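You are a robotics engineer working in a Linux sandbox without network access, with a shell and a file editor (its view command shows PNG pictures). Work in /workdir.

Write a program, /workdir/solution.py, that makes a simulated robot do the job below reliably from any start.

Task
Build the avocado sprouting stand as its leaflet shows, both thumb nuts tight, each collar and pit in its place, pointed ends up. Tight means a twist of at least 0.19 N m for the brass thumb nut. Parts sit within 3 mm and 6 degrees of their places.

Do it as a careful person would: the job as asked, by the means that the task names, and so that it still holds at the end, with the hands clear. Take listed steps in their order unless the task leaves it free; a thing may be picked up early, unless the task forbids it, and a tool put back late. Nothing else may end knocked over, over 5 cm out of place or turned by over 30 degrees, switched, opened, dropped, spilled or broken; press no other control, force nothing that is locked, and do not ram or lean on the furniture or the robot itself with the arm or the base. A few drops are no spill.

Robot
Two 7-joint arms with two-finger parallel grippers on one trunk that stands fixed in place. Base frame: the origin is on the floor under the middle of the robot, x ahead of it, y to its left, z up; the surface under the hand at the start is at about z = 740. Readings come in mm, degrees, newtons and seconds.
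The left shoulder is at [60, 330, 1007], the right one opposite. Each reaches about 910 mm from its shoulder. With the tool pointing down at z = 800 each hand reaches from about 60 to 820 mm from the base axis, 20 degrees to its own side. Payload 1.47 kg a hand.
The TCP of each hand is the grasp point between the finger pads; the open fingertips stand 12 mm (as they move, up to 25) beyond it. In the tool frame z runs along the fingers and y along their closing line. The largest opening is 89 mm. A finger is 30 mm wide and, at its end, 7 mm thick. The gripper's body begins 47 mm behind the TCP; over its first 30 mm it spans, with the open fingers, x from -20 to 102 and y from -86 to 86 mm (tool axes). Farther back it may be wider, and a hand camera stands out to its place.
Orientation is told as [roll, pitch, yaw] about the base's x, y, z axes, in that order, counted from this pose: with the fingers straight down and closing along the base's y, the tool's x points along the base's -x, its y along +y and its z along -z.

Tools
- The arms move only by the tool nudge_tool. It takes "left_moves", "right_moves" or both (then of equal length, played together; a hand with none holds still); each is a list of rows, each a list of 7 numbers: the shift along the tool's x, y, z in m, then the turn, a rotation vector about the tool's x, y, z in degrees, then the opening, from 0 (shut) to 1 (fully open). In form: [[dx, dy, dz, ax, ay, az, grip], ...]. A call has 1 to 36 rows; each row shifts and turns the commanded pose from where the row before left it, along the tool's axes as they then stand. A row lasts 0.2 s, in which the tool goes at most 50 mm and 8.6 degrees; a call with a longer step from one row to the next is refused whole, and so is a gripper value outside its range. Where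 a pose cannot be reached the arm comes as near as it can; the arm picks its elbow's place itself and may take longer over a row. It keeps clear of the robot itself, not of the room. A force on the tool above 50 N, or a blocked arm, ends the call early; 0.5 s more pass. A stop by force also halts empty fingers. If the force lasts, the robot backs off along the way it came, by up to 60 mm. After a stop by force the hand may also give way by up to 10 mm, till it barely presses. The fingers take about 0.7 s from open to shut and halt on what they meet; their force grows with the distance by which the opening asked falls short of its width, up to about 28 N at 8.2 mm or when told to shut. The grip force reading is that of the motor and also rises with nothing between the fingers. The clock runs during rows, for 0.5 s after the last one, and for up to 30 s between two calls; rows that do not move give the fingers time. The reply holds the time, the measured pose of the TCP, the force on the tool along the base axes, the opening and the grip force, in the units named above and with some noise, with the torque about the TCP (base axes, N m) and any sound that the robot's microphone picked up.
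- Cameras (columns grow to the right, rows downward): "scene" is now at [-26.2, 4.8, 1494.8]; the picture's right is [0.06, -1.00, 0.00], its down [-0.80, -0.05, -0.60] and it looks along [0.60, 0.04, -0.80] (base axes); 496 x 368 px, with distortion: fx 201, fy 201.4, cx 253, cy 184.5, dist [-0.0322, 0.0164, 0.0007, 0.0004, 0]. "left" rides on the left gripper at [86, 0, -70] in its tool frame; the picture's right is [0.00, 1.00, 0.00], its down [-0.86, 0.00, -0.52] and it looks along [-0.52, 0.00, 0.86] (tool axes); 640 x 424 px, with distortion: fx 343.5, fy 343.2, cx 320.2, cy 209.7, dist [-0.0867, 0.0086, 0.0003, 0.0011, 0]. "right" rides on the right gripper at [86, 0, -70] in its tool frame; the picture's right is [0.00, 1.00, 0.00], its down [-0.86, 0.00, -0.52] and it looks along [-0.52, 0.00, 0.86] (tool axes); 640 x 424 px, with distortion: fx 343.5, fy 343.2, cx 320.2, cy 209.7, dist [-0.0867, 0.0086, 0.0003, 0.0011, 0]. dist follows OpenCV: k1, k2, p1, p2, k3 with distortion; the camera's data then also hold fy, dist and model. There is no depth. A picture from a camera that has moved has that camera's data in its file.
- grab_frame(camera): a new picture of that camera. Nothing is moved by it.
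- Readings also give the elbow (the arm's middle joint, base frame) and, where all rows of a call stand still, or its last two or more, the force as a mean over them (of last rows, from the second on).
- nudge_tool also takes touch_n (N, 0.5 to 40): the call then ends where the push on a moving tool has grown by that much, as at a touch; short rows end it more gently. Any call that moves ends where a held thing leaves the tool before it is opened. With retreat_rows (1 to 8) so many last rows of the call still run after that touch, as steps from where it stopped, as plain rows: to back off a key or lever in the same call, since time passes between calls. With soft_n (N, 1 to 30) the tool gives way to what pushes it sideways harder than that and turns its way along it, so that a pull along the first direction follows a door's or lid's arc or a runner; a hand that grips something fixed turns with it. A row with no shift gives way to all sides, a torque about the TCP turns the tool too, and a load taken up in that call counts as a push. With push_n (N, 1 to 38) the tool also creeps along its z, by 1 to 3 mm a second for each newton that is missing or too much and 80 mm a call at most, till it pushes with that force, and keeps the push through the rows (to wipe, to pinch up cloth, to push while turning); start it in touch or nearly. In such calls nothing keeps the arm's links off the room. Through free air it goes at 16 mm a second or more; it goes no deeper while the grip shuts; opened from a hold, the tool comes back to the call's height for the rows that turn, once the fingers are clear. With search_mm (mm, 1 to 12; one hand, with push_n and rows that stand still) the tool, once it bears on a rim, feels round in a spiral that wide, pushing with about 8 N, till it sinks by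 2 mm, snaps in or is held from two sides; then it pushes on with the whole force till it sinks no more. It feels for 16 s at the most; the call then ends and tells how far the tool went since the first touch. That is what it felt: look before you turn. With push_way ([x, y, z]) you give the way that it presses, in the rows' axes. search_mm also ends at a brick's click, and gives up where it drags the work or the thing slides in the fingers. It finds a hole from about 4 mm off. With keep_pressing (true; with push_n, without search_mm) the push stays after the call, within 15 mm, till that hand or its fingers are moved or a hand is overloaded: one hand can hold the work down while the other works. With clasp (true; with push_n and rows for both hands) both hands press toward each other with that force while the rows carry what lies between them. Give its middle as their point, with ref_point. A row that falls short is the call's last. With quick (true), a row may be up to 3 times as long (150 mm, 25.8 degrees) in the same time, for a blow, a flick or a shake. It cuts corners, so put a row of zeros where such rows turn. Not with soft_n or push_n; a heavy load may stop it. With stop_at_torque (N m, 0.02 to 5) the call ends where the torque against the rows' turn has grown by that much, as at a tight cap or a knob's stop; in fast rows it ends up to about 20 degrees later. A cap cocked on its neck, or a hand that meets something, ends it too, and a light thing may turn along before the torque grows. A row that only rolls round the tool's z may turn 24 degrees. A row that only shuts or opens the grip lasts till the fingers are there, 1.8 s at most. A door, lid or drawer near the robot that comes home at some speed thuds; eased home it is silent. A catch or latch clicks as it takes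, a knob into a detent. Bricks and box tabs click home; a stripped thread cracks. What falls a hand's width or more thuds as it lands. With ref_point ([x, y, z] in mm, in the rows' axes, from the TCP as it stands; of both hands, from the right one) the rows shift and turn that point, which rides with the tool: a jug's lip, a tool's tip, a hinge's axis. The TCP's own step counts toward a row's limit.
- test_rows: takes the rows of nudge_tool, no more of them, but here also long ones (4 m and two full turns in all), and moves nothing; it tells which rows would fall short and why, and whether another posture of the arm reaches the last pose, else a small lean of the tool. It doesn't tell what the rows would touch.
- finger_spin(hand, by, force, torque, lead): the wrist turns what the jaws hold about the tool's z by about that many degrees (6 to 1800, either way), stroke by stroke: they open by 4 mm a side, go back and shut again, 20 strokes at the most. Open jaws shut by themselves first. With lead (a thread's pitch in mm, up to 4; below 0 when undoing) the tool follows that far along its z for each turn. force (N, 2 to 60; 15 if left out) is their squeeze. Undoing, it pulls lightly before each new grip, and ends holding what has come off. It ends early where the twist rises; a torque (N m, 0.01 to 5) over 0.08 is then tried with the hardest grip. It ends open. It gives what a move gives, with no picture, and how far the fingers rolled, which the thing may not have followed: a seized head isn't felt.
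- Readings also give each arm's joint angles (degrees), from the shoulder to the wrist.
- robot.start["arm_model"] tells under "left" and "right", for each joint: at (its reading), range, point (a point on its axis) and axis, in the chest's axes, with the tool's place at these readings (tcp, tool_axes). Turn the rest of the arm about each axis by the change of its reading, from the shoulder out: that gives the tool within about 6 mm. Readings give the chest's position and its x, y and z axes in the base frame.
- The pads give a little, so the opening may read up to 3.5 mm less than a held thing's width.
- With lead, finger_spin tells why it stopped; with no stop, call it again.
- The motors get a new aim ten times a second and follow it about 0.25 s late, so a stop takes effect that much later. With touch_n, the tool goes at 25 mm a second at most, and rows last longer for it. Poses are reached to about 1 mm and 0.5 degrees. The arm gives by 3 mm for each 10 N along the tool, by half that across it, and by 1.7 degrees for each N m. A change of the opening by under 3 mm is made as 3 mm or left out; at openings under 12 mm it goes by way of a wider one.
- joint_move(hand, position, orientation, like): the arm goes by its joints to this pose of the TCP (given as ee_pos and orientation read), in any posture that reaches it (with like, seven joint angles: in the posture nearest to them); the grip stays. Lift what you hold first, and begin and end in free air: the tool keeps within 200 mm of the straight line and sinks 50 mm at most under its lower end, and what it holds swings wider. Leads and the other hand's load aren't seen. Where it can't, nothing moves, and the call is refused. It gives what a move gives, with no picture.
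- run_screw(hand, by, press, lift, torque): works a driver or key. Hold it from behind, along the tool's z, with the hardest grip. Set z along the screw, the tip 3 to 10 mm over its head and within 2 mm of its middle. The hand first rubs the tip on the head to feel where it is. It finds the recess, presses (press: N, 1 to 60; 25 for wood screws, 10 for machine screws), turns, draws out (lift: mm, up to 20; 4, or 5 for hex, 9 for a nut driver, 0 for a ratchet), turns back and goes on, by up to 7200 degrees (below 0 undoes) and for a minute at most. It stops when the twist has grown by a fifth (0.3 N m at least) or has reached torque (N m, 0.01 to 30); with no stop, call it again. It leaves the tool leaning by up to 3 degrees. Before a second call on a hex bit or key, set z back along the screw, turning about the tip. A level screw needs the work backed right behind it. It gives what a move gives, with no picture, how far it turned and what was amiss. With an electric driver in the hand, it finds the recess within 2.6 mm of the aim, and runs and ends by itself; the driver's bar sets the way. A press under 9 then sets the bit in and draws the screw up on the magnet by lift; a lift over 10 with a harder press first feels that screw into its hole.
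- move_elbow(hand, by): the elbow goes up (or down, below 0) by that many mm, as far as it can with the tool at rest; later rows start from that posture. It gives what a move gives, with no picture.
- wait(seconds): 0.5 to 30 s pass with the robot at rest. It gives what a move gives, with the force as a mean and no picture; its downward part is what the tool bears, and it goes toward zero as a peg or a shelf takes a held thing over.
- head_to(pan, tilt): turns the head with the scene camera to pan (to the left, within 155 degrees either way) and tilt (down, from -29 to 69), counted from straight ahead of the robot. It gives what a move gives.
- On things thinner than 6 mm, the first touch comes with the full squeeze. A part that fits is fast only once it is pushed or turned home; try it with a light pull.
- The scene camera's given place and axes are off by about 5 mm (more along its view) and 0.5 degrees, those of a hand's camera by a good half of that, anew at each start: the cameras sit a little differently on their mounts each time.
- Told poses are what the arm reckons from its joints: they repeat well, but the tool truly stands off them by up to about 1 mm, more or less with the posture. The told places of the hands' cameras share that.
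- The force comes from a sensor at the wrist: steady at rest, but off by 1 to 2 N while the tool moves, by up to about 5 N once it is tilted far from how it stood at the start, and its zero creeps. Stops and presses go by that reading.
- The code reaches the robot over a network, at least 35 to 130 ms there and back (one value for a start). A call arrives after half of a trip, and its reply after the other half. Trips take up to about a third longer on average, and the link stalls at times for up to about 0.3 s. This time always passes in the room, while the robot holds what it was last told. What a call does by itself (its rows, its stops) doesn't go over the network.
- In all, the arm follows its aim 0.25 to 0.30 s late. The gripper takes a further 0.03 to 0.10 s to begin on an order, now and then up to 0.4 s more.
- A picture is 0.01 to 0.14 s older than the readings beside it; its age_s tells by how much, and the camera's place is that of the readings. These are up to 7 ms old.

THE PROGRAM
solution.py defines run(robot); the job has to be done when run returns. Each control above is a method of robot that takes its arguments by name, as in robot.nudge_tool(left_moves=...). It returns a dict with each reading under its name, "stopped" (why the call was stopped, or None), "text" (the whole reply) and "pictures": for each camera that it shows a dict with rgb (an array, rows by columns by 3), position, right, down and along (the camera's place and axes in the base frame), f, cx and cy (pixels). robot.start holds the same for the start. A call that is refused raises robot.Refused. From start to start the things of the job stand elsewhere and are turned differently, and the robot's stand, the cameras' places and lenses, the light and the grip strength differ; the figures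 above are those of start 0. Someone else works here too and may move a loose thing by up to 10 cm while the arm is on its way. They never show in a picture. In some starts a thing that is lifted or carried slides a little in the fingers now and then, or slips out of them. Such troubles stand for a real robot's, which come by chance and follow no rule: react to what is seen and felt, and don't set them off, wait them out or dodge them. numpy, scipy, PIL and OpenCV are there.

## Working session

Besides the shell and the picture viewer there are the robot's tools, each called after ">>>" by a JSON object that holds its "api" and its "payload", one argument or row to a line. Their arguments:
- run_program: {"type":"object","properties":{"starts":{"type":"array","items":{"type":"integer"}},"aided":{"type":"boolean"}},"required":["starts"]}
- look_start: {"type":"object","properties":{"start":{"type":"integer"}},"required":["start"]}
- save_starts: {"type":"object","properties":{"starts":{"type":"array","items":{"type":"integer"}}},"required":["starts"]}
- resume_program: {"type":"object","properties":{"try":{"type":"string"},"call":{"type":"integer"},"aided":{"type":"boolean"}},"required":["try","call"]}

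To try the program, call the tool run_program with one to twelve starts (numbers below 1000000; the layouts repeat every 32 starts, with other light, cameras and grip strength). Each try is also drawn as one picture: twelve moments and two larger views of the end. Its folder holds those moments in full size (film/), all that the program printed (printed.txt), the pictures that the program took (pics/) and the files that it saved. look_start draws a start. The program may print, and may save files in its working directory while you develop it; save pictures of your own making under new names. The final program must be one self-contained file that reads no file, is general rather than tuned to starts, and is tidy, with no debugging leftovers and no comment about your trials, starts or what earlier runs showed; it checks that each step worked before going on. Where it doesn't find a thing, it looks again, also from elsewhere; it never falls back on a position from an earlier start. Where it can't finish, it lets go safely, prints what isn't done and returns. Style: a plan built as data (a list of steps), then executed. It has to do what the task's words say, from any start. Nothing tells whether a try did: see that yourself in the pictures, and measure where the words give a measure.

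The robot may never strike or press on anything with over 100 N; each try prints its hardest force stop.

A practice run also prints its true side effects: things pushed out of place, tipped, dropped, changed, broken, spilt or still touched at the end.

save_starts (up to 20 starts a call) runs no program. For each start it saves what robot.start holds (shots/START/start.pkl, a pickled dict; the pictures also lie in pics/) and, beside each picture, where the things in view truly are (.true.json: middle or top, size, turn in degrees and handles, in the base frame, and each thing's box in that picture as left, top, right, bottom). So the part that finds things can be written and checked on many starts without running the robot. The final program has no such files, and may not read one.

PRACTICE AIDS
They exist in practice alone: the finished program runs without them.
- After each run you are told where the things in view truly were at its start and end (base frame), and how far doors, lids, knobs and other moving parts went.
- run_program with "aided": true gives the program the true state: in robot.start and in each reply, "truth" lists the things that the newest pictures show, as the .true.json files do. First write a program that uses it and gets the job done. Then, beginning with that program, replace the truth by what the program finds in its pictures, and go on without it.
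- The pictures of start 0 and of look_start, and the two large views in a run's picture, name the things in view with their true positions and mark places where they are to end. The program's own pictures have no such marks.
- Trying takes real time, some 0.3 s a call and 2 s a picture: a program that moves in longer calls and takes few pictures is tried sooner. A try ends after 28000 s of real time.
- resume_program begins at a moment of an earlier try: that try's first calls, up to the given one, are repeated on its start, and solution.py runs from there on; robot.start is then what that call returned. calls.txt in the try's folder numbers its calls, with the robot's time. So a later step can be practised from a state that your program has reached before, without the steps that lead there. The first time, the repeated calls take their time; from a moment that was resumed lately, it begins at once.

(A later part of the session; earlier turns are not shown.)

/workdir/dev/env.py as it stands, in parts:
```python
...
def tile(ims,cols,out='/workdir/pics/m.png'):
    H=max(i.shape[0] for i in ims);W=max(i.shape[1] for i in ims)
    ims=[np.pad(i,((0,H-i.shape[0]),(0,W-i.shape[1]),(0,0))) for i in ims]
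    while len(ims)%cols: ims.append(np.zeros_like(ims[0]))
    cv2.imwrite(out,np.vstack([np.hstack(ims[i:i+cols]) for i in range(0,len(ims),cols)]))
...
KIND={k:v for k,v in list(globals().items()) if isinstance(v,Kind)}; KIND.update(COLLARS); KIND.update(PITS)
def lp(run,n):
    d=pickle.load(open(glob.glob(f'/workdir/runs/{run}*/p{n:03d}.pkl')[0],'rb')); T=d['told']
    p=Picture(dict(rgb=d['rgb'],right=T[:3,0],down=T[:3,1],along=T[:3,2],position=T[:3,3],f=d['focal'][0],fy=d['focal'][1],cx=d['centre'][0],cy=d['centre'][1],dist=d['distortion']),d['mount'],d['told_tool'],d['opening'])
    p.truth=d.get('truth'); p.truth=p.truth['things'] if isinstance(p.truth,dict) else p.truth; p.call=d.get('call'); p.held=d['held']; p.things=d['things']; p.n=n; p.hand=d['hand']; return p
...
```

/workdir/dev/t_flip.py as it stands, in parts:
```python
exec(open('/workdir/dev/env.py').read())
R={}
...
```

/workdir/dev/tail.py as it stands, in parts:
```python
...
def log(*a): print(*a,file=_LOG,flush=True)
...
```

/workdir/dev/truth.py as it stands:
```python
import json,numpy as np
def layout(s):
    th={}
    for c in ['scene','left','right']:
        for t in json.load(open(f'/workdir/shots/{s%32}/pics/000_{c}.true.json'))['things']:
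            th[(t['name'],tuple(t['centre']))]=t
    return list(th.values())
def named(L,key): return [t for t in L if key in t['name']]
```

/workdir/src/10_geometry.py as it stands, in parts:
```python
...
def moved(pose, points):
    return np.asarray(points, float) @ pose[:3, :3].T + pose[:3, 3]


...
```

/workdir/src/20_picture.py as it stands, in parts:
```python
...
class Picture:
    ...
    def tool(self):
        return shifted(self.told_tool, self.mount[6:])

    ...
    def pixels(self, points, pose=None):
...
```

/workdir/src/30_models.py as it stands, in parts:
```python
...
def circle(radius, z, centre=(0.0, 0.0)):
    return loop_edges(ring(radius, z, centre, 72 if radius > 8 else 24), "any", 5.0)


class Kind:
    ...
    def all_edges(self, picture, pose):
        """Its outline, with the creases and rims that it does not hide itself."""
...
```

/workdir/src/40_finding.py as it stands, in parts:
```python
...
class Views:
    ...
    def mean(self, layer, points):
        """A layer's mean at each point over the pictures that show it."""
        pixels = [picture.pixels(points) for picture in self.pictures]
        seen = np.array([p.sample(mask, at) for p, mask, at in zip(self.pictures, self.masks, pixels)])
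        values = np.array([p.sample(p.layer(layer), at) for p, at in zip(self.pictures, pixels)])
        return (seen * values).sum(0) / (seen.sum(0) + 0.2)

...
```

>>> {"api": "run_program", "payload": {
  "starts": [224,240,241,242,243,244,245,246]
}}

```text
start 224: the program ran to its end; ended at 1265 s after 529 calls; force stops 0; side effects: none; picture: runs/027_start224/film.png
truly, at the start (base frame, mm): sprouting stand base middle [648.0, 29.0, 751.0], turned -89.0 degrees; stand post middle [418.0, 202.0, 791.0], turned -118.0 degrees; stand post middle [392.0, 152.0, 791.0], turned -118.0 degrees; vase rail middle [439.0, 26.0, 749.0], turned 175.0 degrees; glass vase middle [650.0, 361.0, 790.0], turned 98.0 degrees; white pit collar middle [588.0, -343.0, 749.0], turned -146.0 degrees; bare avocado pit middle [742.0, -251.0, 809.0], turned -87.0 degrees; glass vase middle [744.0, 45.0, 790.0], turned 136.0 degrees; teal pit collar middle [393.0, -107.0, 749.0], turned -110.0 degrees; sprouted avocado pit middle [746.0, -311.0, 807.0], turned -87.0 degrees; glass vase middle [745.0, 182.0, 790.0], turned 75.0 degrees; yellow pit collar middle [547.0, -160.0, 749.0], turned -99.0 degrees; leafy avocado pit middle [536.0, -249.0, 755.0], turned 111.0 degrees; bamboo stake middle [748.0, -347.0, 852.0], turned -87.0 degrees; brass thumb nut middle [619.0, 464.0, 748.0], turned -163.0 degrees; brass thumb nut middle [724.0, 265.0, 748.0], turned -159.0 degrees
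truly, at the end (base frame, mm): sprouting stand base middle [647.0, 30.0, 751.0], turned -89.0 degrees; stand post middle [644.0, 160.0, 793.0], turned 179.0 degrees; stand post middle [650.0, -101.0, 793.0], turned 179.0 degrees; vase rail middle [648.0, 29.0, 824.0], turned -89.0 degrees; glass vase middle [646.0, 107.0, 806.0], turned 40.0 degrees; white pit collar middle [646.0, 107.0, 857.0], turned -115.0 degrees; bare avocado pit middle [646.0, 107.0, 874.0], turned -102.0 degrees; glass vase middle [650.0, -49.0, 806.0], turned 108.0 degrees; teal pit collar middle [647.0, 30.0, 857.0], turned -94.0 degrees; sprouted avocado pit middle [647.0, 30.0, 871.0], turned -86.0 degrees; glass vase middle [648.0, 30.0, 806.0], turned 28.0 degrees; yellow pit collar middle [650.0, -49.0, 857.0], turned -54.0 degrees; leafy avocado pit middle [652.0, -47.0, 893.0], turned 57.0 degrees; bamboo stake middle [669.0, -9.0, 846.0], turned -130.0 degrees; brass thumb nut middle [644.0, 160.0, 837.0], turned 152.0 degrees; brass thumb nut middle [650.0, -101.0, 837.0], turned 145.0 degrees
truly, parts that move: brown carton left bottom flap turns from 90 (shut) to 0 (open) degrees: 0 at the start, 0 to 0 on the way, 0 at the end
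The stand is built.

start 240: the program ran to its end; ended at 1160 s after 465 calls; force stops 0; side effects: none; picture: runs/027_start240/film.png
truly, at the start (base frame, mm): sprouting stand base middle [646.0, -110.0, 751.0], turned -90.0 degrees; stand post middle [412.0, 40.0, 791.0], turned -77.0 degrees; stand post middle [425.0, -15.0, 791.0], turned -77.0 degrees; vase rail middle [558.0, -135.0, 759.0], turned 89.0 degrees; glass vase middle [737.0, -26.0, 790.0], turned 47.0 degrees; white pit collar middle [522.0, -411.0, 749.0], turned 15.0 degrees; bare avocado pit middle [717.0, -385.0, 809.0], turned -86.0 degrees; glass vase middle [625.0, 86.0, 790.0], turned 86.0 degrees; teal pit collar middle [615.0, -367.0, 749.0], turned 16.0 degrees; sprouted avocado pit middle [721.0, -445.0, 807.0], turned -86.0 degrees; glass vase middle [706.0, 110.0, 790.0], turned -169.0 degrees; yellow pit collar middle [345.0, -210.0, 749.0], turned -169.0 degrees; leafy avocado pit middle [817.0, -417.0, 755.0], turned -154.0 degrees; bamboo stake middle [723.0, -481.0, 852.0], turned -86.0 degrees; brass thumb nut middle [338.0, 173.0, 748.0], turned 102.0 degrees; brass thumb nut middle [638.0, 175.0, 748.0], turned -150.0 degrees
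truly, at the end (base frame, mm): sprouting stand base middle [664.0, -108.0, 751.0], turned -90.0 degrees; stand post middle [663.0, -238.0, 793.0], turned -93.0 degrees; stand post middle [664.0, 22.0, 793.0], turned -92.0 degrees; vase rail middle [663.0, -107.0, 824.0], turned -90.0 degrees; glass vase middle [664.0, -109.0, 806.0], turned 78.0 degrees; white pit collar middle [665.0, -30.0, 857.0], turned 60.0 degrees; bare avocado pit middle [665.0, -30.0, 874.0], turned -102.0 degrees; glass vase middle [664.0, -30.0, 806.0], turned 70.0 degrees; teal pit collar middle [664.0, -109.0, 857.0], turned 46.0 degrees; sprouted avocado pit middle [664.0, -109.0, 871.0], turned -30.0 degrees; glass vase middle [664.0, -185.0, 806.0], turned -154.0 degrees; yellow pit collar middle [665.0, -185.0, 857.0], turned -155.0 degrees; leafy avocado pit middle [666.0, -183.0, 893.0], turned 75.0 degrees; bamboo stake middle [685.0, -145.0, 846.0], turned -132.0 degrees; brass thumb nut middle [664.0, 22.0, 837.0], turned 92.0 degrees; brass thumb nut middle [663.0, -238.0, 837.0], turned 70.0 degrees
The stand is built.

start 241: the program ran to its end; ended at 1163 s after 446 calls; force stops 0; side effects: none; picture: runs/027_start241/film.png
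truly, at the start (base frame, mm): sprouting stand base middle [625.0, -55.0, 751.0], turned -90.0 degrees; stand post middle [513.0, 199.0, 791.0], turned -108.0 degrees; stand post middle [496.0, 146.0, 791.0], turned -108.0 degrees; vase rail middle [409.0, -132.0, 748.0], turned 60.0 degrees; glass vase middle [421.0, 176.0, 790.0], turned 148.0 degrees; white pit collar middle [621.0, -414.0, 749.0], turned -91.0 degrees; bare avocado pit middle [739.0, -352.0, 809.0], turned -93.0 degrees; glass vase middle [729.0, 304.0, 790.0], turned -22.0 degrees; teal pit collar middle [628.0, -288.0, 749.0], turned 62.0 degrees; sprouted avocado pit middle [735.0, -412.0, 807.0], turned -93.0 degrees; glass vase middle [716.0, 60.0, 790.0], turned -10.0 degrees; yellow pit collar middle [466.0, -361.0, 749.0], turned -126.0 degrees; leafy avocado pit middle [720.0, -79.0, 755.0], turned -174.0 degrees; brass thumb nut middle [603.0, 285.0, 748.0], turned 65.0 degrees; brass thumb nut middle [683.0, 137.0, 748.0], turned 174.0 degrees; post holder middle [504.0, 172.0, 750.0], turned -108.0 degrees
truly, at the end (base frame, mm): sprouting stand base middle [623.0, -55.0, 751.0], turned -91.0 degrees; stand post middle [625.0, 75.0, 793.0], turned 177.0 degrees; stand post middle [621.0, -185.0, 793.0], turned -94.0 degrees; vase rail middle [624.0, -55.0, 824.0], turned -91.0 degrees; glass vase middle [624.0, 24.0, 806.0], turned 118.0 degrees; white pit collar middle [625.0, 23.0, 857.0], turned -2.0 degrees; bare avocado pit middle [625.0, 23.0, 874.0], turned -93.0 degrees; glass vase middle [623.0, -55.0, 806.0], turned -67.0 degrees; teal pit collar middle [624.0, -55.0, 857.0], turned 77.0 degrees; sprouted avocado pit middle [624.0, -55.0, 871.0], turned -5.0 degrees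; glass vase middle [622.0, -133.0, 806.0], turned -39.0 degrees; yellow pit collar middle [621.0, -134.0, 857.0], turned -85.0 degrees; leafy avocado pit middle [622.0, -132.0, 893.0], turned 59.0 degrees; bamboo stake middle [644.0, -94.0, 846.0], turned -169.0 degrees; brass thumb nut middle [625.0, 75.0, 837.0], turned 51.0 degrees; brass thumb nut middle [621.0, -185.0, 837.0], turned 21.0 degrees
The stand is built.

start 242: the program ran to its end; ended at 1372 s after 534 calls; force stops 0; side effects: none; picture: runs/027_start242/film.png
truly, at the start (base frame, mm): sprouting stand base middle [653.0, -33.0, 751.0], turned 86.0 degrees; stand post middle [574.0, 257.0, 791.0], turned -86.0 degrees; stand post middle [578.0, 201.0, 791.0], turned -86.0 degrees; vase rail middle [513.0, -292.0, 762.0], turned 97.0 degrees; glass vase middle [679.0, 214.0, 790.0], turned -45.0 degrees; white pit collar middle [527.0, -387.0, 749.0], turned 175.0 degrees; bare avocado pit middle [728.0, -337.0, 809.0], turned -88.0 degrees; glass vase middle [751.0, -26.0, 790.0], turned 111.0 degrees; teal pit collar middle [496.0, -293.0, 749.0], turned 127.0 degrees; sprouted avocado pit middle [731.0, -397.0, 807.0], turned -88.0 degrees; glass vase middle [384.0, 47.0, 790.0], turned -72.0 degrees; yellow pit collar middle [814.0, -396.0, 749.0], turned 39.0 degrees; leafy avocado pit middle [640.0, -326.0, 755.0], turned -174.0 degrees; bamboo stake middle [732.0, -433.0, 852.0], turned -88.0 degrees; brass thumb nut middle [451.0, 99.0, 748.0], turned -31.0 degrees; brass thumb nut middle [453.0, -18.0, 748.0], turned 119.0 degrees
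truly, at the end (base frame, mm): sprouting stand base middle [652.0, -33.0, 751.0], turned 86.0 degrees; stand post middle [661.0, 97.0, 793.0], turned -97.0 degrees; stand post middle [643.0, -162.0, 793.0], turned 174.0 degrees; vase rail middle [652.0, -33.0, 824.0], turned 86.0 degrees; glass vase middle [652.0, -34.0, 806.0], turned -79.0 degrees; white pit collar middle [646.0, -110.0, 857.0], turned -145.0 degrees; bare avocado pit middle [646.0, -110.0, 874.0], turned -121.0 degrees; glass vase middle [657.0, 46.0, 806.0], turned 137.0 degrees; teal pit collar middle [653.0, -33.0, 857.0], turned 168.0 degrees; sprouted avocado pit middle [653.0, -33.0, 871.0], turned 0.0 degrees; glass vase middle [645.0, -110.0, 806.0], turned -61.0 degrees; yellow pit collar middle [658.0, 45.0, 857.0], turned 124.0 degrees; leafy avocado pit middle [660.0, 47.0, 893.0], turned 62.0 degrees; bamboo stake middle [633.0, 8.0, 846.0], turned -33.0 degrees; brass thumb nut middle [661.0, 97.0, 837.0], turned -67.0 degrees; brass thumb nut middle [643.0, -162.0, 837.0], turned 96.0 degrees
The stand is built.

start 243: the program ran to its end; ended at 1817 s after 767 calls; force stops 0; side effects: none; picture: runs/027_start243/film.png
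truly, at the start (base frame, mm): sprouting stand base middle [637.0, -4.0, 751.0], turned -89.0 degrees; stand post middle [568.0, 285.0, 791.0], turned -83.0 degrees; stand post middle [575.0, 229.0, 791.0], turned -83.0 degrees; vase rail middle [452.0, -181.0, 744.0], turned -76.0 degrees; glass vase middle [438.0, 227.0, 790.0], turned -79.0 degrees; white pit collar middle [740.0, -69.0, 749.0], turned -152.0 degrees; bare avocado pit middle [732.0, -299.0, 809.0], turned -89.0 degrees; glass vase middle [380.0, 18.0, 790.0], turned 123.0 degrees; teal pit collar middle [827.0, -387.0, 749.0], turned 151.0 degrees; sprouted avocado pit middle [733.0, -359.0, 807.0], turned -89.0 degrees; glass vase middle [655.0, 196.0, 790.0], turned -148.0 degrees; yellow pit collar middle [637.0, -257.0, 749.0], turned -122.0 degrees; leafy avocado pit middle [838.0, -272.0, 755.0], turned -36.0 degrees; bamboo stake middle [734.0, -395.0, 852.0], turned -89.0 degrees; brass thumb nut middle [642.0, 397.0, 748.0], turned 104.0 degrees; brass thumb nut middle [548.0, 438.0, 748.0], turned 97.0 degrees
truly, at the end (base frame, mm): sprouting stand base middle [635.0, -5.0, 751.0], turned -90.0 degrees; stand post middle [635.0, -135.0, 793.0], turned -93.0 degrees; stand post middle [635.0, 125.0, 793.0], turned -92.0 degrees; vase rail middle [636.0, -5.0, 824.0], turned -90.0 degrees; glass vase middle [636.0, 73.0, 806.0], turned -124.0 degrees; white pit collar middle [635.0, 73.0, 857.0], turned -152.0 degrees; bare avocado pit middle [635.0, 73.0, 874.0], turned -15.0 degrees; glass vase middle [636.0, -5.0, 806.0], turned 123.0 degrees; teal pit collar middle [636.0, -4.0, 857.0], turned -135.0 degrees; sprouted avocado pit middle [636.0, -4.0, 871.0], turned 1.0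 degrees; glass vase middle [636.0, -83.0, 806.0], turned 168.0 degrees; yellow pit collar middle [635.0, -83.0, 857.0], turned -80.0 degrees; leafy avocado pit middle [636.0, -81.0, 893.0], turned 85.0 degrees; bamboo stake middle [657.0, -43.0, 846.0], turned -133.0 degrees; brass thumb nut middle [635.0, -135.0, 837.0], turned 13.0 degrees; brass thumb nut middle [635.0, 125.0, 837.0], turned 54.0 degrees
The stand is built.

start 244: the program ran to its end; ended at 1633 s after 809 calls; force stops 0; side effects: none; picture: runs/027_start244/film.png
truly, at the start (base frame, mm): sprouting stand base middle [643.0, -39.0, 751.0], turned -85.0 degrees; stand post middle [544.0, 199.0, 791.0], turned -85.0 degrees; stand post middle [548.0, 143.0, 791.0], turned -85.0 degrees; vase rail middle [457.0, -244.0, 758.0], turned -80.0 degrees; glass vase middle [618.0, 211.0, 790.0], turned -89.0 degrees; white pit collar middle [569.0, -373.0, 749.0], turned -64.0 degrees; bare avocado pit middle [708.0, -334.0, 809.0], turned -66.0 degrees; glass vase middle [526.0, 281.0, 790.0], turned 20.0 degrees; teal pit collar middle [445.0, -324.0, 749.0], turned 99.0 degrees; sprouted avocado pit middle [733.0, -389.0, 807.0], turned -66.0 degrees; glass vase middle [746.0, -97.0, 790.0], turned -77.0 degrees; yellow pit collar middle [598.0, -260.0, 749.0], turned 90.0 degrees; leafy avocado pit middle [666.0, -426.0, 753.0], turned -2.0 degrees; bamboo stake middle [747.0, -421.0, 852.0], turned -66.0 degrees; brass thumb nut middle [414.0, 153.0, 748.0], turned 14.0 degrees; brass thumb nut middle [733.0, -24.0, 748.0], turned -55.0 degrees
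truly, at the end (base frame, mm): sprouting stand base middle [642.0, -39.0, 751.0], turned -85.0 degrees; stand post middle [653.0, -169.0, 793.0], turned -88.0 degrees; stand post middle [632.0, 90.0, 793.0], turned 2.0 degrees; vase rail middle [643.0, -39.0, 824.0], turned -85.0 degrees; glass vase middle [642.0, -39.0, 806.0], turned -117.0 degrees; white pit collar middle [637.0, 39.0, 857.0], turned -13.0 degrees; bare avocado pit middle [637.0, 39.0, 874.0], turned 14.0 degrees; glass vase middle [637.0, 39.0, 806.0], turned -36.0 degrees; teal pit collar middle [642.0, -39.0, 857.0], turned 149.0 degrees; sprouted avocado pit middle [641.0, -39.0, 871.0], turned 99.0 degrees; glass vase middle [649.0, -117.0, 806.0], turned -27.0 degrees; yellow pit collar middle [649.0, -117.0, 857.0], turned 139.0 degrees; leafy avocado pit middle [648.0, -115.0, 893.0], turned 150.0 degrees; bamboo stake middle [666.0, -77.0, 846.0], turned 141.0 degrees; brass thumb nut middle [632.0, 90.0, 837.0], turned 1.0 degrees; brass thumb nut middle [653.0, -169.0, 837.0], turned -127.0 degrees
The stand is built.

start 245: the program ran to its end; ended at 1800 s after 472 calls; force stops 0; side effects: none; picture: runs/027_start245/film.png
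truly, at the start (base frame, mm): sprouting stand base middle [634.0, 31.0, 751.0], turned -90.0 degrees; stand post middle [535.0, 291.0, 791.0], turned -90.0 degrees; stand post middle [534.0, 235.0, 791.0], turned -90.0 degrees; vase rail middle [461.0, -235.0, 754.0], turned 77.0 degrees; glass vase middle [684.0, 233.0, 790.0], turned 176.0 degrees; white pit collar middle [635.0, -383.0, 749.0], turned 76.0 degrees; bare avocado pit middle [725.0, -283.0, 809.0], turned -90.0 degrees; glass vase middle [421.0, 245.0, 790.0], turned -145.0 degrees; teal pit collar middle [615.0, -196.0, 749.0], turned -108.0 degrees; sprouted avocado pit middle [725.0, -343.0, 807.0], turned -90.0 degrees; glass vase middle [730.0, -1.0, 790.0], turned 26.0 degrees; yellow pit collar middle [732.0, -132.0, 749.0], turned -149.0 degrees; leafy avocado pit middle [665.0, -311.0, 758.0], turned -18.0 degrees; bamboo stake middle [725.0, -378.0, 852.0], turned -90.0 degrees; brass thumb nut middle [719.0, 311.0, 748.0], turned -107.0 degrees; brass thumb nut middle [664.0, 310.0, 748.0], turned 20.0 degrees
truly, at the end (base frame, mm): sprouting stand base middle [630.0, 28.0, 751.0], turned -93.0 degrees; stand post middle [624.0, -102.0, 793.0], turned -95.0 degrees; stand post middle [636.0, 158.0, 793.0], turned -5.0 degrees; vase rail middle [630.0, 29.0, 824.0], turned -92.0 degrees; glass vase middle [631.0, 28.0, 806.0], turned 158.0 degrees; white pit collar middle [634.0, 107.0, 857.0], turned 148.0 degrees; bare avocado pit middle [634.0, 107.0, 874.0], turned -92.0 degrees; glass vase middle [634.0, 106.0, 806.0], turned 167.0 degrees; teal pit collar middle [631.0, 29.0, 857.0], turned -95.0 degrees; sprouted avocado pit middle [631.0, 29.0, 871.0], turned -3.0 degrees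; glass vase middle [628.0, -50.0, 806.0], turned 54.0 degrees; yellow pit collar middle [627.0, -50.0, 857.0], turned -151.0 degrees; leafy avocado pit middle [630.0, -47.0, 893.0], turned 72.0 degrees; bamboo stake middle [649.0, -11.0, 846.0], turned -146.0 degrees; brass thumb nut middle [636.0, 158.0, 837.0], turned -172.0 degrees; brass thumb nut middle [624.0, -102.0, 837.0], turned -31.0 degrees
The stand is built.

start 246: the program ran to its end; ended at 1232 s after 482 calls; force stops 0; side effects: none; picture: runs/027_start246/film.png
truly, at the start (base frame, mm): sprouting stand base middle [642.0, 65.0, 751.0], turned -95.0 degrees; stand post middle [651.0, 358.0, 791.0], turned -100.0 degrees; stand post middle [641.0, 303.0, 791.0], turned -100.0 degrees; vase rail middle [540.0, -208.0, 760.0], turned 4.0 degrees; glass vase middle [378.0, 197.0, 790.0], turned 135.0 degrees; white pit collar middle [591.0, -220.0, 749.0], turned -90.0 degrees; bare avocado pit middle [741.0, -185.0, 809.0], turned -90.0 degrees; teal pit collar middle [569.0, -131.0, 749.0], turned -96.0 degrees; sprouted avocado pit middle [741.0, -245.0, 807.0], turned -90.0 degrees; glass vase middle [740.0, 119.0, 790.0], turned -83.0 degrees; yellow pit collar middle [565.0, -298.0, 749.0], turned -167.0 degrees; leafy avocado pit middle [835.0, -231.0, 755.0], turned -25.0 degrees; bamboo stake middle [741.0, -280.0, 852.0], turned -90.0 degrees; brass thumb nut middle [537.0, 427.0, 748.0], turned -174.0 degrees; brass thumb nut middle [548.0, 329.0, 748.0], turned 58.0 degrees; rail rest middle [526.0, 90.0, 749.0], turned -90.0 degrees
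truly, at the end (base frame, mm): sprouting stand base middle [642.0, 66.0, 751.0], turned -94.0 degrees; stand post middle [632.0, -64.0, 793.0], turned -97.0 degrees; stand post middle [652.0, 196.0, 793.0], turned 173.0 degrees; vase rail middle [642.0, 66.0, 824.0], turned -94.0 degrees; glass vase middle [648.0, 143.0, 806.0], turned 115.0 degrees; white pit collar middle [647.0, 144.0, 857.0], turned -84.0 degrees; bare avocado pit middle [647.0, 144.0, 874.0], turned -52.0 degrees; glass vase middle [642.0, 66.0, 806.0], turned 89.0 degrees; teal pit collar middle [642.0, 66.0, 857.0], turned -69.0 degrees; sprouted avocado pit middle [642.0, 66.0, 871.0], turned -97.0 degrees; glass vase middle [635.0, -11.0, 806.0], turned -133.0 degrees; yellow pit collar middle [635.0, -12.0, 857.0], turned -127.0 degrees; leafy avocado pit middle [636.0, -10.0, 893.0], turned 40.0 degrees; bamboo stake middle [660.0, 26.0, 846.0], turned -109.0 degrees; brass thumb nut middle [632.0, -64.0, 837.0], turned 118.0 degrees; brass thumb nut middle [652.0, 196.0, 837.0], turned 20.0 degrees
truly, parts that move: brown carton left bottom flap turns from 90 (shut) to 0 (open) degrees: 0 at the start, 0 to 0 on the way, 0 at the end; brown carton left wall turns from 90 (shut) to 0 (open) degrees: 2 at the start, 2 to 2 on the way, 2 at the end
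The stand is built.
```

```bash
cd /workdir; python dev/sum.py 027; cat > dev/tilts.sh <<'EOF'
for r in /workdir/runs/$1*; do echo "$(basename $r): $(grep -E "^SITS (bare|sprouted|leafy)" $r/log.txt | sed -E 's/SITS (.)[a-z]* (.)[a-z]* . .*tilt ([0-9.]+) (.*)/\1\2\3/' | tr '\n' ' ')"; done
EOF
sh dev/tilts.sh 027
```

```text
== 027_start224 L0 step14 END t1265 cpu 59 pics 128 The stand is built. 
   pecks POST1 VASE16! VASE16! VASE16! VASE4 VASE3 
    3:sits1; 4:relay NUT; 6:part does not go into its place; 7:sits1; 12:sits2; 12:part does not sit right; 13:part has shifted
== 027_start240 L16 step14 END t1159 cpu 64 pics 120 The stand is built. 
   pecks VASE16! VASE9 VASE13 STAK1 
    0:relay BASE; 4:relay NUT; 7:sits1; 12:sits2; 12:part does not sit right
== 027_start241 L17 step13 END t1162 cpu 77 pics 125 The stand is built. 
   pecks POST1 POST3 RAIL1 VASE1 VASE16! VASE6 
    3:sits1; 4:relay NUT; 13:relay leafy; 14:sits2; 14:part does not sit right
== 027_start242 L18 step14 END t1372 cpu 163 pics 173 The stand is built. 
   pecks POST2 VASE3 STAK2 
    10:relay RACK; 13:relay leafy
== 027_start243 L19 step12 END t1817 cpu 237 pics 266 The stand is built. 
   pecks VASE12 STAK14 
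    3:sits1; 4:relay NUT; 9:no hand can get at part; 9:no hand can get at part; 9:no hand can get at part; 9:no hand can get at part; 9:no hand can get at part; 9:relay RACK; 9:relay teal; 9:part is not where it was seen; 11:part has shifted; 11:sits2; 11:part does not sit right; 13:relay leafy; 13:sits2; 13:part does not sit right; 14:sits2; 14:part does not sit right
== 027_start244 L20 step14 END t1633 cpu 121 pics 263 The stand is built. 
   pecks POST2 VASE1 STAK16! STAK16! STAK16! STAK16! 
    4:relay NUT; 4:part slipped out of fingers; 4:relay NUT; 4:fingers did not close on part; 4:relay NUT; 6:part slipped out of fingers; 12:sits2; 12:part does not sit right; 13:relay leafy; 13:part slipped out of fingers; 14:part does not go into its place; 14:relay STAKE
== 027_start245 L21 step14 END t1800 cpu 79 pics 146 The stand is built. 
   pecks VASE1 
    3:nut does not get tight; 4:relay NUT; 4:nut does not get tight; 4:sits1; 8:relay leafy; 13:part has shifted; 13:part has shifted
== 027_start246 L22 step14 END t1232 cpu 109 pics 142 The stand is built. 
   pecks POST1 POST7 NUT2 
    4:nut does not get tight; 11:sits2; 11:part does not sit right; 12:sits2; 12:part does not sit right; 13:relay leafy
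027_start224: bT3.9 sF14.8 sT2.2 lT1.1 bT4.0 sT2.9 lT1.1 
027_start240: bT1.0 sF19.1 sT1.3 lT2.8 bT1.6 sT1.2 lT2.8 
027_start241: bT1.2 sT1.7 lT2.0 bT3.6 sT2.3 lF7.1 lT1.8 bT3.0 sT1.9 
027_start242: bT1.1 sT2.0 lT4.1 bT2.3 sT2.8 lT4.1 
027_start243: bF7.8 bT2.9 sT3.2 lF4.4 lT2.2 bT2.6 sF5.3 sT3.1 bT3.8 lT2.1 
027_start244: bT2.5 sF18.7 sT2.6 lT2.2 bT0.4 sT2.2 lT2.4 
027_start245: bT3.0 sT3.8 lT4.3 bT3.1 sT5.0 lT4.2 
027_start246: bF4.9 bT0.8 sF12.8 sT3.0 lT3.2 bT2.2 sT3.1 lT2.9 
```

```bash
cd /workdir && for r in 027_start224 027_start240 027_start241 027_start243; do echo "== $r"; awk '/^STEP 5/{f=1} /^STEP 8/{f=0} f' runs/$r/log.txt | grep -E "MOVE|hold p|LOWER|TROUBLE|meas STAND|home" | cut -c1-150 | awk '/MOVE/{if(bad)printf "%s",buf; buf="";bad=0} {buf=buf $0 "\n"} /pecks (9|1[0-9])/{bad=1} END{if(bad)printf "%s",buf}'; done
```

```text
== 027_start224
  MOVE VASE [744.9 182.4 740.2] left final=True to [647.5  29.4 756. ] cost 4 [165.  10.  -0.] c2 [136.  10.   0.] c2
    hold p56 (1.5, 0.05, 0.05) ag0.80 [ 0.2  0.  -0.   0.  -0.   0. ]
    hold p56 (4, 5, 6) ag0.82 [ 0.5 -0.  -0.5  0.  -0.1  0. ]
    hold p56 (0.05, 5, 3) ag0.81 [ 0.  -0.  -0.1 -0.  -0.1 -0. ]
    hold p57 (0.05, 5, 3) ag0.61 [-0.   0.   4.6 -0.  -7.4 -0. ]
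    hold p57 (4, 5, 6) ag0.76 [-4.6  0.   7.9 -0.  -2.  -0. ]
    meas STAND p[57] ag0.70 at[647.4  29.1 740. ] d[-0.1 -0.3 -0. ] r[ 0.  0. -0.]
    home [644.7  31.8 864.2]
LOWER VASE False pecks 16 [-0.2  0.7 67.3] tilt 0.1
    hold p58 (0.05, 5, 3) ag0.61 [-0.  -0.  -4.  -0.  -2.6 -0. ]
    hold p58 (4, 5, 6) ag0.70 [-2.  -0.  -2.2 -0.  -0.5 -0. ]
    meas STAND p[58] ag0.68 at[647.7  29.1 740. ] d[ 0.2 -0.   0. ] r[-0.  0.  0.]
    home [644.6  32.1 860.1]
LOWER VASE False pecks 16 [ 2.1  2.2 71.3] tilt 0.3
    hold p59 (0.05, 5, 3) ag0.59 [-0.  -0.   0.1 -0.  -2.6 -0. ]
    hold p59 (4, 5, 6) ag0.65 [-1.7 -0.   1.9 -0.  -0.6  0. ]
    meas STAND p[59] ag0.70 at[647.5  29.  740. ] d[-0.2 -0.1  0. ] r[-0.  0. -0.]
    home [644.1  32.3 860.1]
LOWER VASE False pecks 16 [-0.9 -1.1 71.1] tilt 0.3
TROUBLE the part does not go into its place
    hold p60 (0.05, 5, 3) ag0.72 [ 0.  -0.  -1.   0.   4.5 -0. ]
    hold p60 (4, 5, 6) ag0.73 [ 0.5 -0.  -1.5  0.   4.2 -0. ]
    home [740.6 182.1 833.8]
LOWER VASE True pecks 0 [ 0.5 -0.9  9.4] tilt 0.1
== 027_start240
  MOVE VASE [737.8 -26.  740.3] right final=True to [ 664.4 -108.5  756.1] cost 6 [-165.   10.   -0.] c4 [-135.   10.    0.] c2
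    hold p56 (1.5, 0.05, 0.05) ag0.88 [ 0.1  0.  -0.  -0.   0.  -0. ]
    hold p56 (4, 5, 6) ag0.90 [ 0.6  0.  -0.6 -0.  -0.   0. ]
    hold p56 (0.05, 5, 3) ag0.83 [ 0.   0.  -0.2  0.   0.3 -0. ]
    hold p57 (0.05, 5, 3) ag0.79 [-0.   0.   0.3 -0.  -2.  -0. ]
    hold p57 (4, 5, 6) ag0.90 [-0.8  0.   0.9  0.  -1.4 -0. ]
    meas STAND p[57] ag0.78 at[ 664.  -108.6  740.1] d[-0.4 -0.1 -0. ] r[-0.   0.  -0.1]
    home [ 661.7 -110.8  859.8]
LOWER VASE False pecks 16 [ 0.2 -0.1  4.8] tilt 0.5
    hold p58 (0.05, 5, 3) ag0.90 [-0.  -0.  -0.5  0.   0.2 -0. ]
    hold p58 (4, 5, 6) ag0.88 [-0.3  0.  -0.2 -0.   0.2  0. ]
    meas STAND p[58] ag0.86 at[ 664.  -108.5  740.1] d[0.  0.1 0. ] r[-0.  0. -0.]
    home [ 661.7 -110.7  859.8]
LOWER VASE True pecks 9 [ 0.  -0.1  0. ] tilt 1.5
    meas STAND p[59] ag0.79 at[ 663.9 -107.9  740.1] d[-0.1  0.6  0. ] r[ 0.  0. -0.]
  MOVE VASE [707.5 109.7 740.3] right final=True to [ 663.5 -185.9  756.1] cost 10 [-150.   20.   -0.] c5 [-135.   20.    0.] c4
    hold p62 (1.5, 0.05, 0.05) ag0.86 [-0.4  0.  -0.  -0.  -0.  -0. ]
    hold p62 (4, 5, 6) ag0.87 [-0.2  0.  -0.4 -0.  -0.1 -0. ]
    hold p62 (0.05, 5, 3) ag0.87 [ 0.  -0.  -0.1  0.   0.  -0. ]
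    hold p63 (0.05, 5, 3) ag0.80 [-0.   0.   0.3  0.  -1.9 -0. ]
    hold p63 (4, 5, 6) ag0.83 [-0.4 -0.   0.8 -0.  -1.6  0. ]
    meas STAND p[63] ag0.89 at[ 664.3 -108.1  740.1] d[ 0.4 -0.2 -0. ] r[ 0.  0. -0.]
    home [ 661.1 -188.7  861.7]
LOWER VASE True pecks 13 [-1.1 -0.4 -0.1] tilt 1.0
    meas STAND p[64] ag0.95 at[ 663.9 -107.8  740.1] d[-0.4  0.3  0. ] r[ 0. -0.  0.]
    meas STAND p[65, 66, 67] ag0.84 at[ 664.1 -108.1  740.1] d[ 0.2 -0.3  0. ] r[-0.  0. -0.]
== 027_start241
  MOVE VASE [729.8 304.5 740.3] left final=True to [623.4 -54.4 756. ] cost 3 [180.  10.  -0.] c1 [134.  10.   0.] c2
    hold p56 (1.5, 0.05, 0.05) ag0.87 [-0.  0. -0. -0.  0. -0.]
    hold p56 (4, 5, 6) ag0.84 [ 0.3  0.  -0.4  0.   0.3  0. ]
    hold p56 (0.05, 5, 3) ag0.89 [ 0.   0.  -0.1  0.   0.1  0. ]
    hold p57 (0.05, 5, 3) ag0.72 [-0.  -0.  -0.1  0.  -0.3  0. ]
    hold p57 (4, 5, 6) ag0.85 [-1.3  0.   1.3 -0.  -1.6  0. ]
    meas STAND p[57] ag0.69 at[623.6 -54.3 740. ] d[ 0.2  0.1 -0. ] r[0. 0. 0.]
    home [621.8 -52.4 859. ]
LOWER VASE False pecks 16 [-2.2 -0.2  4.7] tilt 2.6
    hold p58 (0.05, 5, 3) ag0.84 [ 0.  -0.  -0.1 -0.  -1.3  0. ]
    hold p58 (4, 5, 6) ag0.83 [ 0.2  0.  -0.3 -0.  -1.3 -0. ]
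    meas STAND p[58] ag0.77 at[623.4 -54.7 740. ] d[-0.1 -0.5 -0. ] r[ 0.  0. -0.]
    home [621.7 -52.8 859. ]
LOWER VASE True pecks 0 [ 0.8 -0.6  0.4] tilt 0.2
    meas STAND p[59] ag0.77 at[623.4 -54.6 740. ] d[-0.   0.1 -0. ] r[-0.  0.  0.]
== 027_start243
  MOVE VASE [654.6 196.  739.8] left final=True to [636.  -83.1 756. ] cost 4 [165.  10.  -0.] c1 [120.  10.   0.] c3
    hold p112 (1.5, 0.05, 0.05) ag0.84 [-0.1 -0.  -0.   0.  -0.  -0. ]
    hold p112 (4, 5, 6) ag0.85 [ 0.  -0.  -0.1  0.  -0.1 -0. ]
    hold p112 (0.05, 5, 3) ag0.84 [ 0.   0.  -0.   0.  -0.1 -0. ]
    hold p113 (0.05, 5, 3) ag0.75 [-0.   0.   0.3 -0.  -2.6 -0. ]
    hold p113 (4, 5, 6) ag0.76 [-0.8 -0.   0.9 -0.  -1.5 -0. ]
    meas STAND p[113] ag0.76 at[635.3  -5.4 740. ] d[-0.6 -0.3 -0. ] r[-0.   0.   0.1]
    home [634.1 -80.8 859.2]
LOWER VASE True pecks 12 [-0.1  0.8  2.1] tilt 0.7
    meas STAND p[114] ag0.84 at[635.5  -5.6 740. ] d[ 0.2 -0.1  0. ] r[-0.  0.  0.]
```

```bash
cd /workdir && cat > dev/held.py <<'EOF'
# held.py RUN cols n.. : crops of the held part with the hold drawn that stood after that picture (green) and before it (red)
exec(open('/workdir/dev/env.py').read())
out=[]
for a in sys.argv[2:]:
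    run,n=a.split(':'); n=int(n); p=lp(run,n); k=KIND[p.held[0]]; im=cv2.resize(p.rgb,None,fx=2,fy=2,interpolation=cv2.INTER_CUBIC)
    P=p.pixels(moved(p.tool@p.held[1],k.cloud))*2; c=np.clip(P.mean(0),(230,230),(1280-230,848-230)).astype(int)
    for e in k.all_edges(p,p.tool@p.held[1]):
        for q in p.pixels(moved(p.tool@p.held[1],e.points))[::2]: cv2.circle(im,tuple((q*2+.5).round().astype(int)),1,(255,0,0),-1)
    im=im[c[1]-230:c[1]+230,c[0]-230:c[0]+230].copy(); cv2.putText(im,a[-9:],(4,14),0,.5,(255,0,0)); out.append(im)
tile(out,int(sys.argv[1]))
EOF
python dev/held.py 3 027_start224:56 027_start224:57 027_start224:60 027_start240:56 027_start240:57 027_start241:57; sed -n '/^class Fit/,$p' src/20_picture.py
```

```text
class Fit:
    """A pose, place(x), to be fitted to pictures, with x expected within spread of zero."""

    def __init__(self, pictures, edges_of, place, spread, masks=None):
        self.views = list(zip(pictures, masks or [None] * len(pictures)))
        self.edges_of, self.place, self.spread = edges_of, place, np.asarray(spread, float)
        self.x = np.zeros(len(spread))
        self.agreement = 0.0

    @property
    def pose(self):
        return self.place(self.x)

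    def follow(self, reaches, by_sharpness=False):
        """Draw the edges to the nearest matches, within ever fewer pixels."""
        for reach in reaches:
            pose = self.pose
            matches = [Matches(p, pose, self.edges_of(p, pose), reach, mask, by_sharpness) for p, mask in self.views]

            def residuals(x):
                trial = self.place(x)
                return np.concatenate([m.residuals(trial, max(0.6, reach / 4)) for m in matches] + [x / self.spread])

            self.x = least_squares(residuals, self.x, x_scale=self.spread, max_nfev=12).x
        self.agreement = sum(m.support(self.pose) for m in matches) / max(sum(m.offered for m in matches), 25)
        return self

    def explore(self, reach, share):
        """Try very many poses within a share of the spread and go to the one that has most edges on its side."""
        pose, dice = self.pose, np.random.default_rng(0)
        scans = [Scan(p, pose, self.edges_of(p, pose), reach, mask) for p, mask in self.views]
        used = np.concatenate([scan.usable.any(1) for scan in scans])
        evidence = np.vstack([scan.sharp * (0.6 + 0.4 * np.clip(scan.fall, -1, 1)) for scan in scans])[used]
        rates = np.array([np.concatenate([scan.shifts(self.place(self.x + 0.05 * step)) for scan in scans])[used] / 0.05
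                          for step in np.diag(self.spread)], np.float32)
        rows, middle = np.arange(len(evidence)), evidence.shape[1] // 2
        best, scatter = np.zeros((1, len(self.x))), share
        for blur in (4.0, 2.5, 1.5, 0.8):
            trials = np.vstack([best, best[dice.integers(len(best), size=2500)] + scatter * dice.normal(size=(2500, len(self.x)))])
            columns = np.clip(2 * trials.astype(np.float32) @ rates + (middle + 0.5), 0, 2 * middle).astype(int)
            scores = (ndimage.gaussian_filter1d(evidence, blur, 1)[rows, columns].sum(1) * math.sqrt(1 + blur * blur / 4)
                      - 0.004 * len(rows) * np.sum((trials + self.x / self.spread) ** 2, 1))
            best, scatter = trials[np.argsort(-scores)[:40]], scatter / 3
        self.x = self.x + best[0] * self.spread
        return self

    def pin_down(self, reach=24):
        return self.explore(reach, 1.0).explore(8, 0.25).follow((1.5, 1.5), by_sharpness=True)
```

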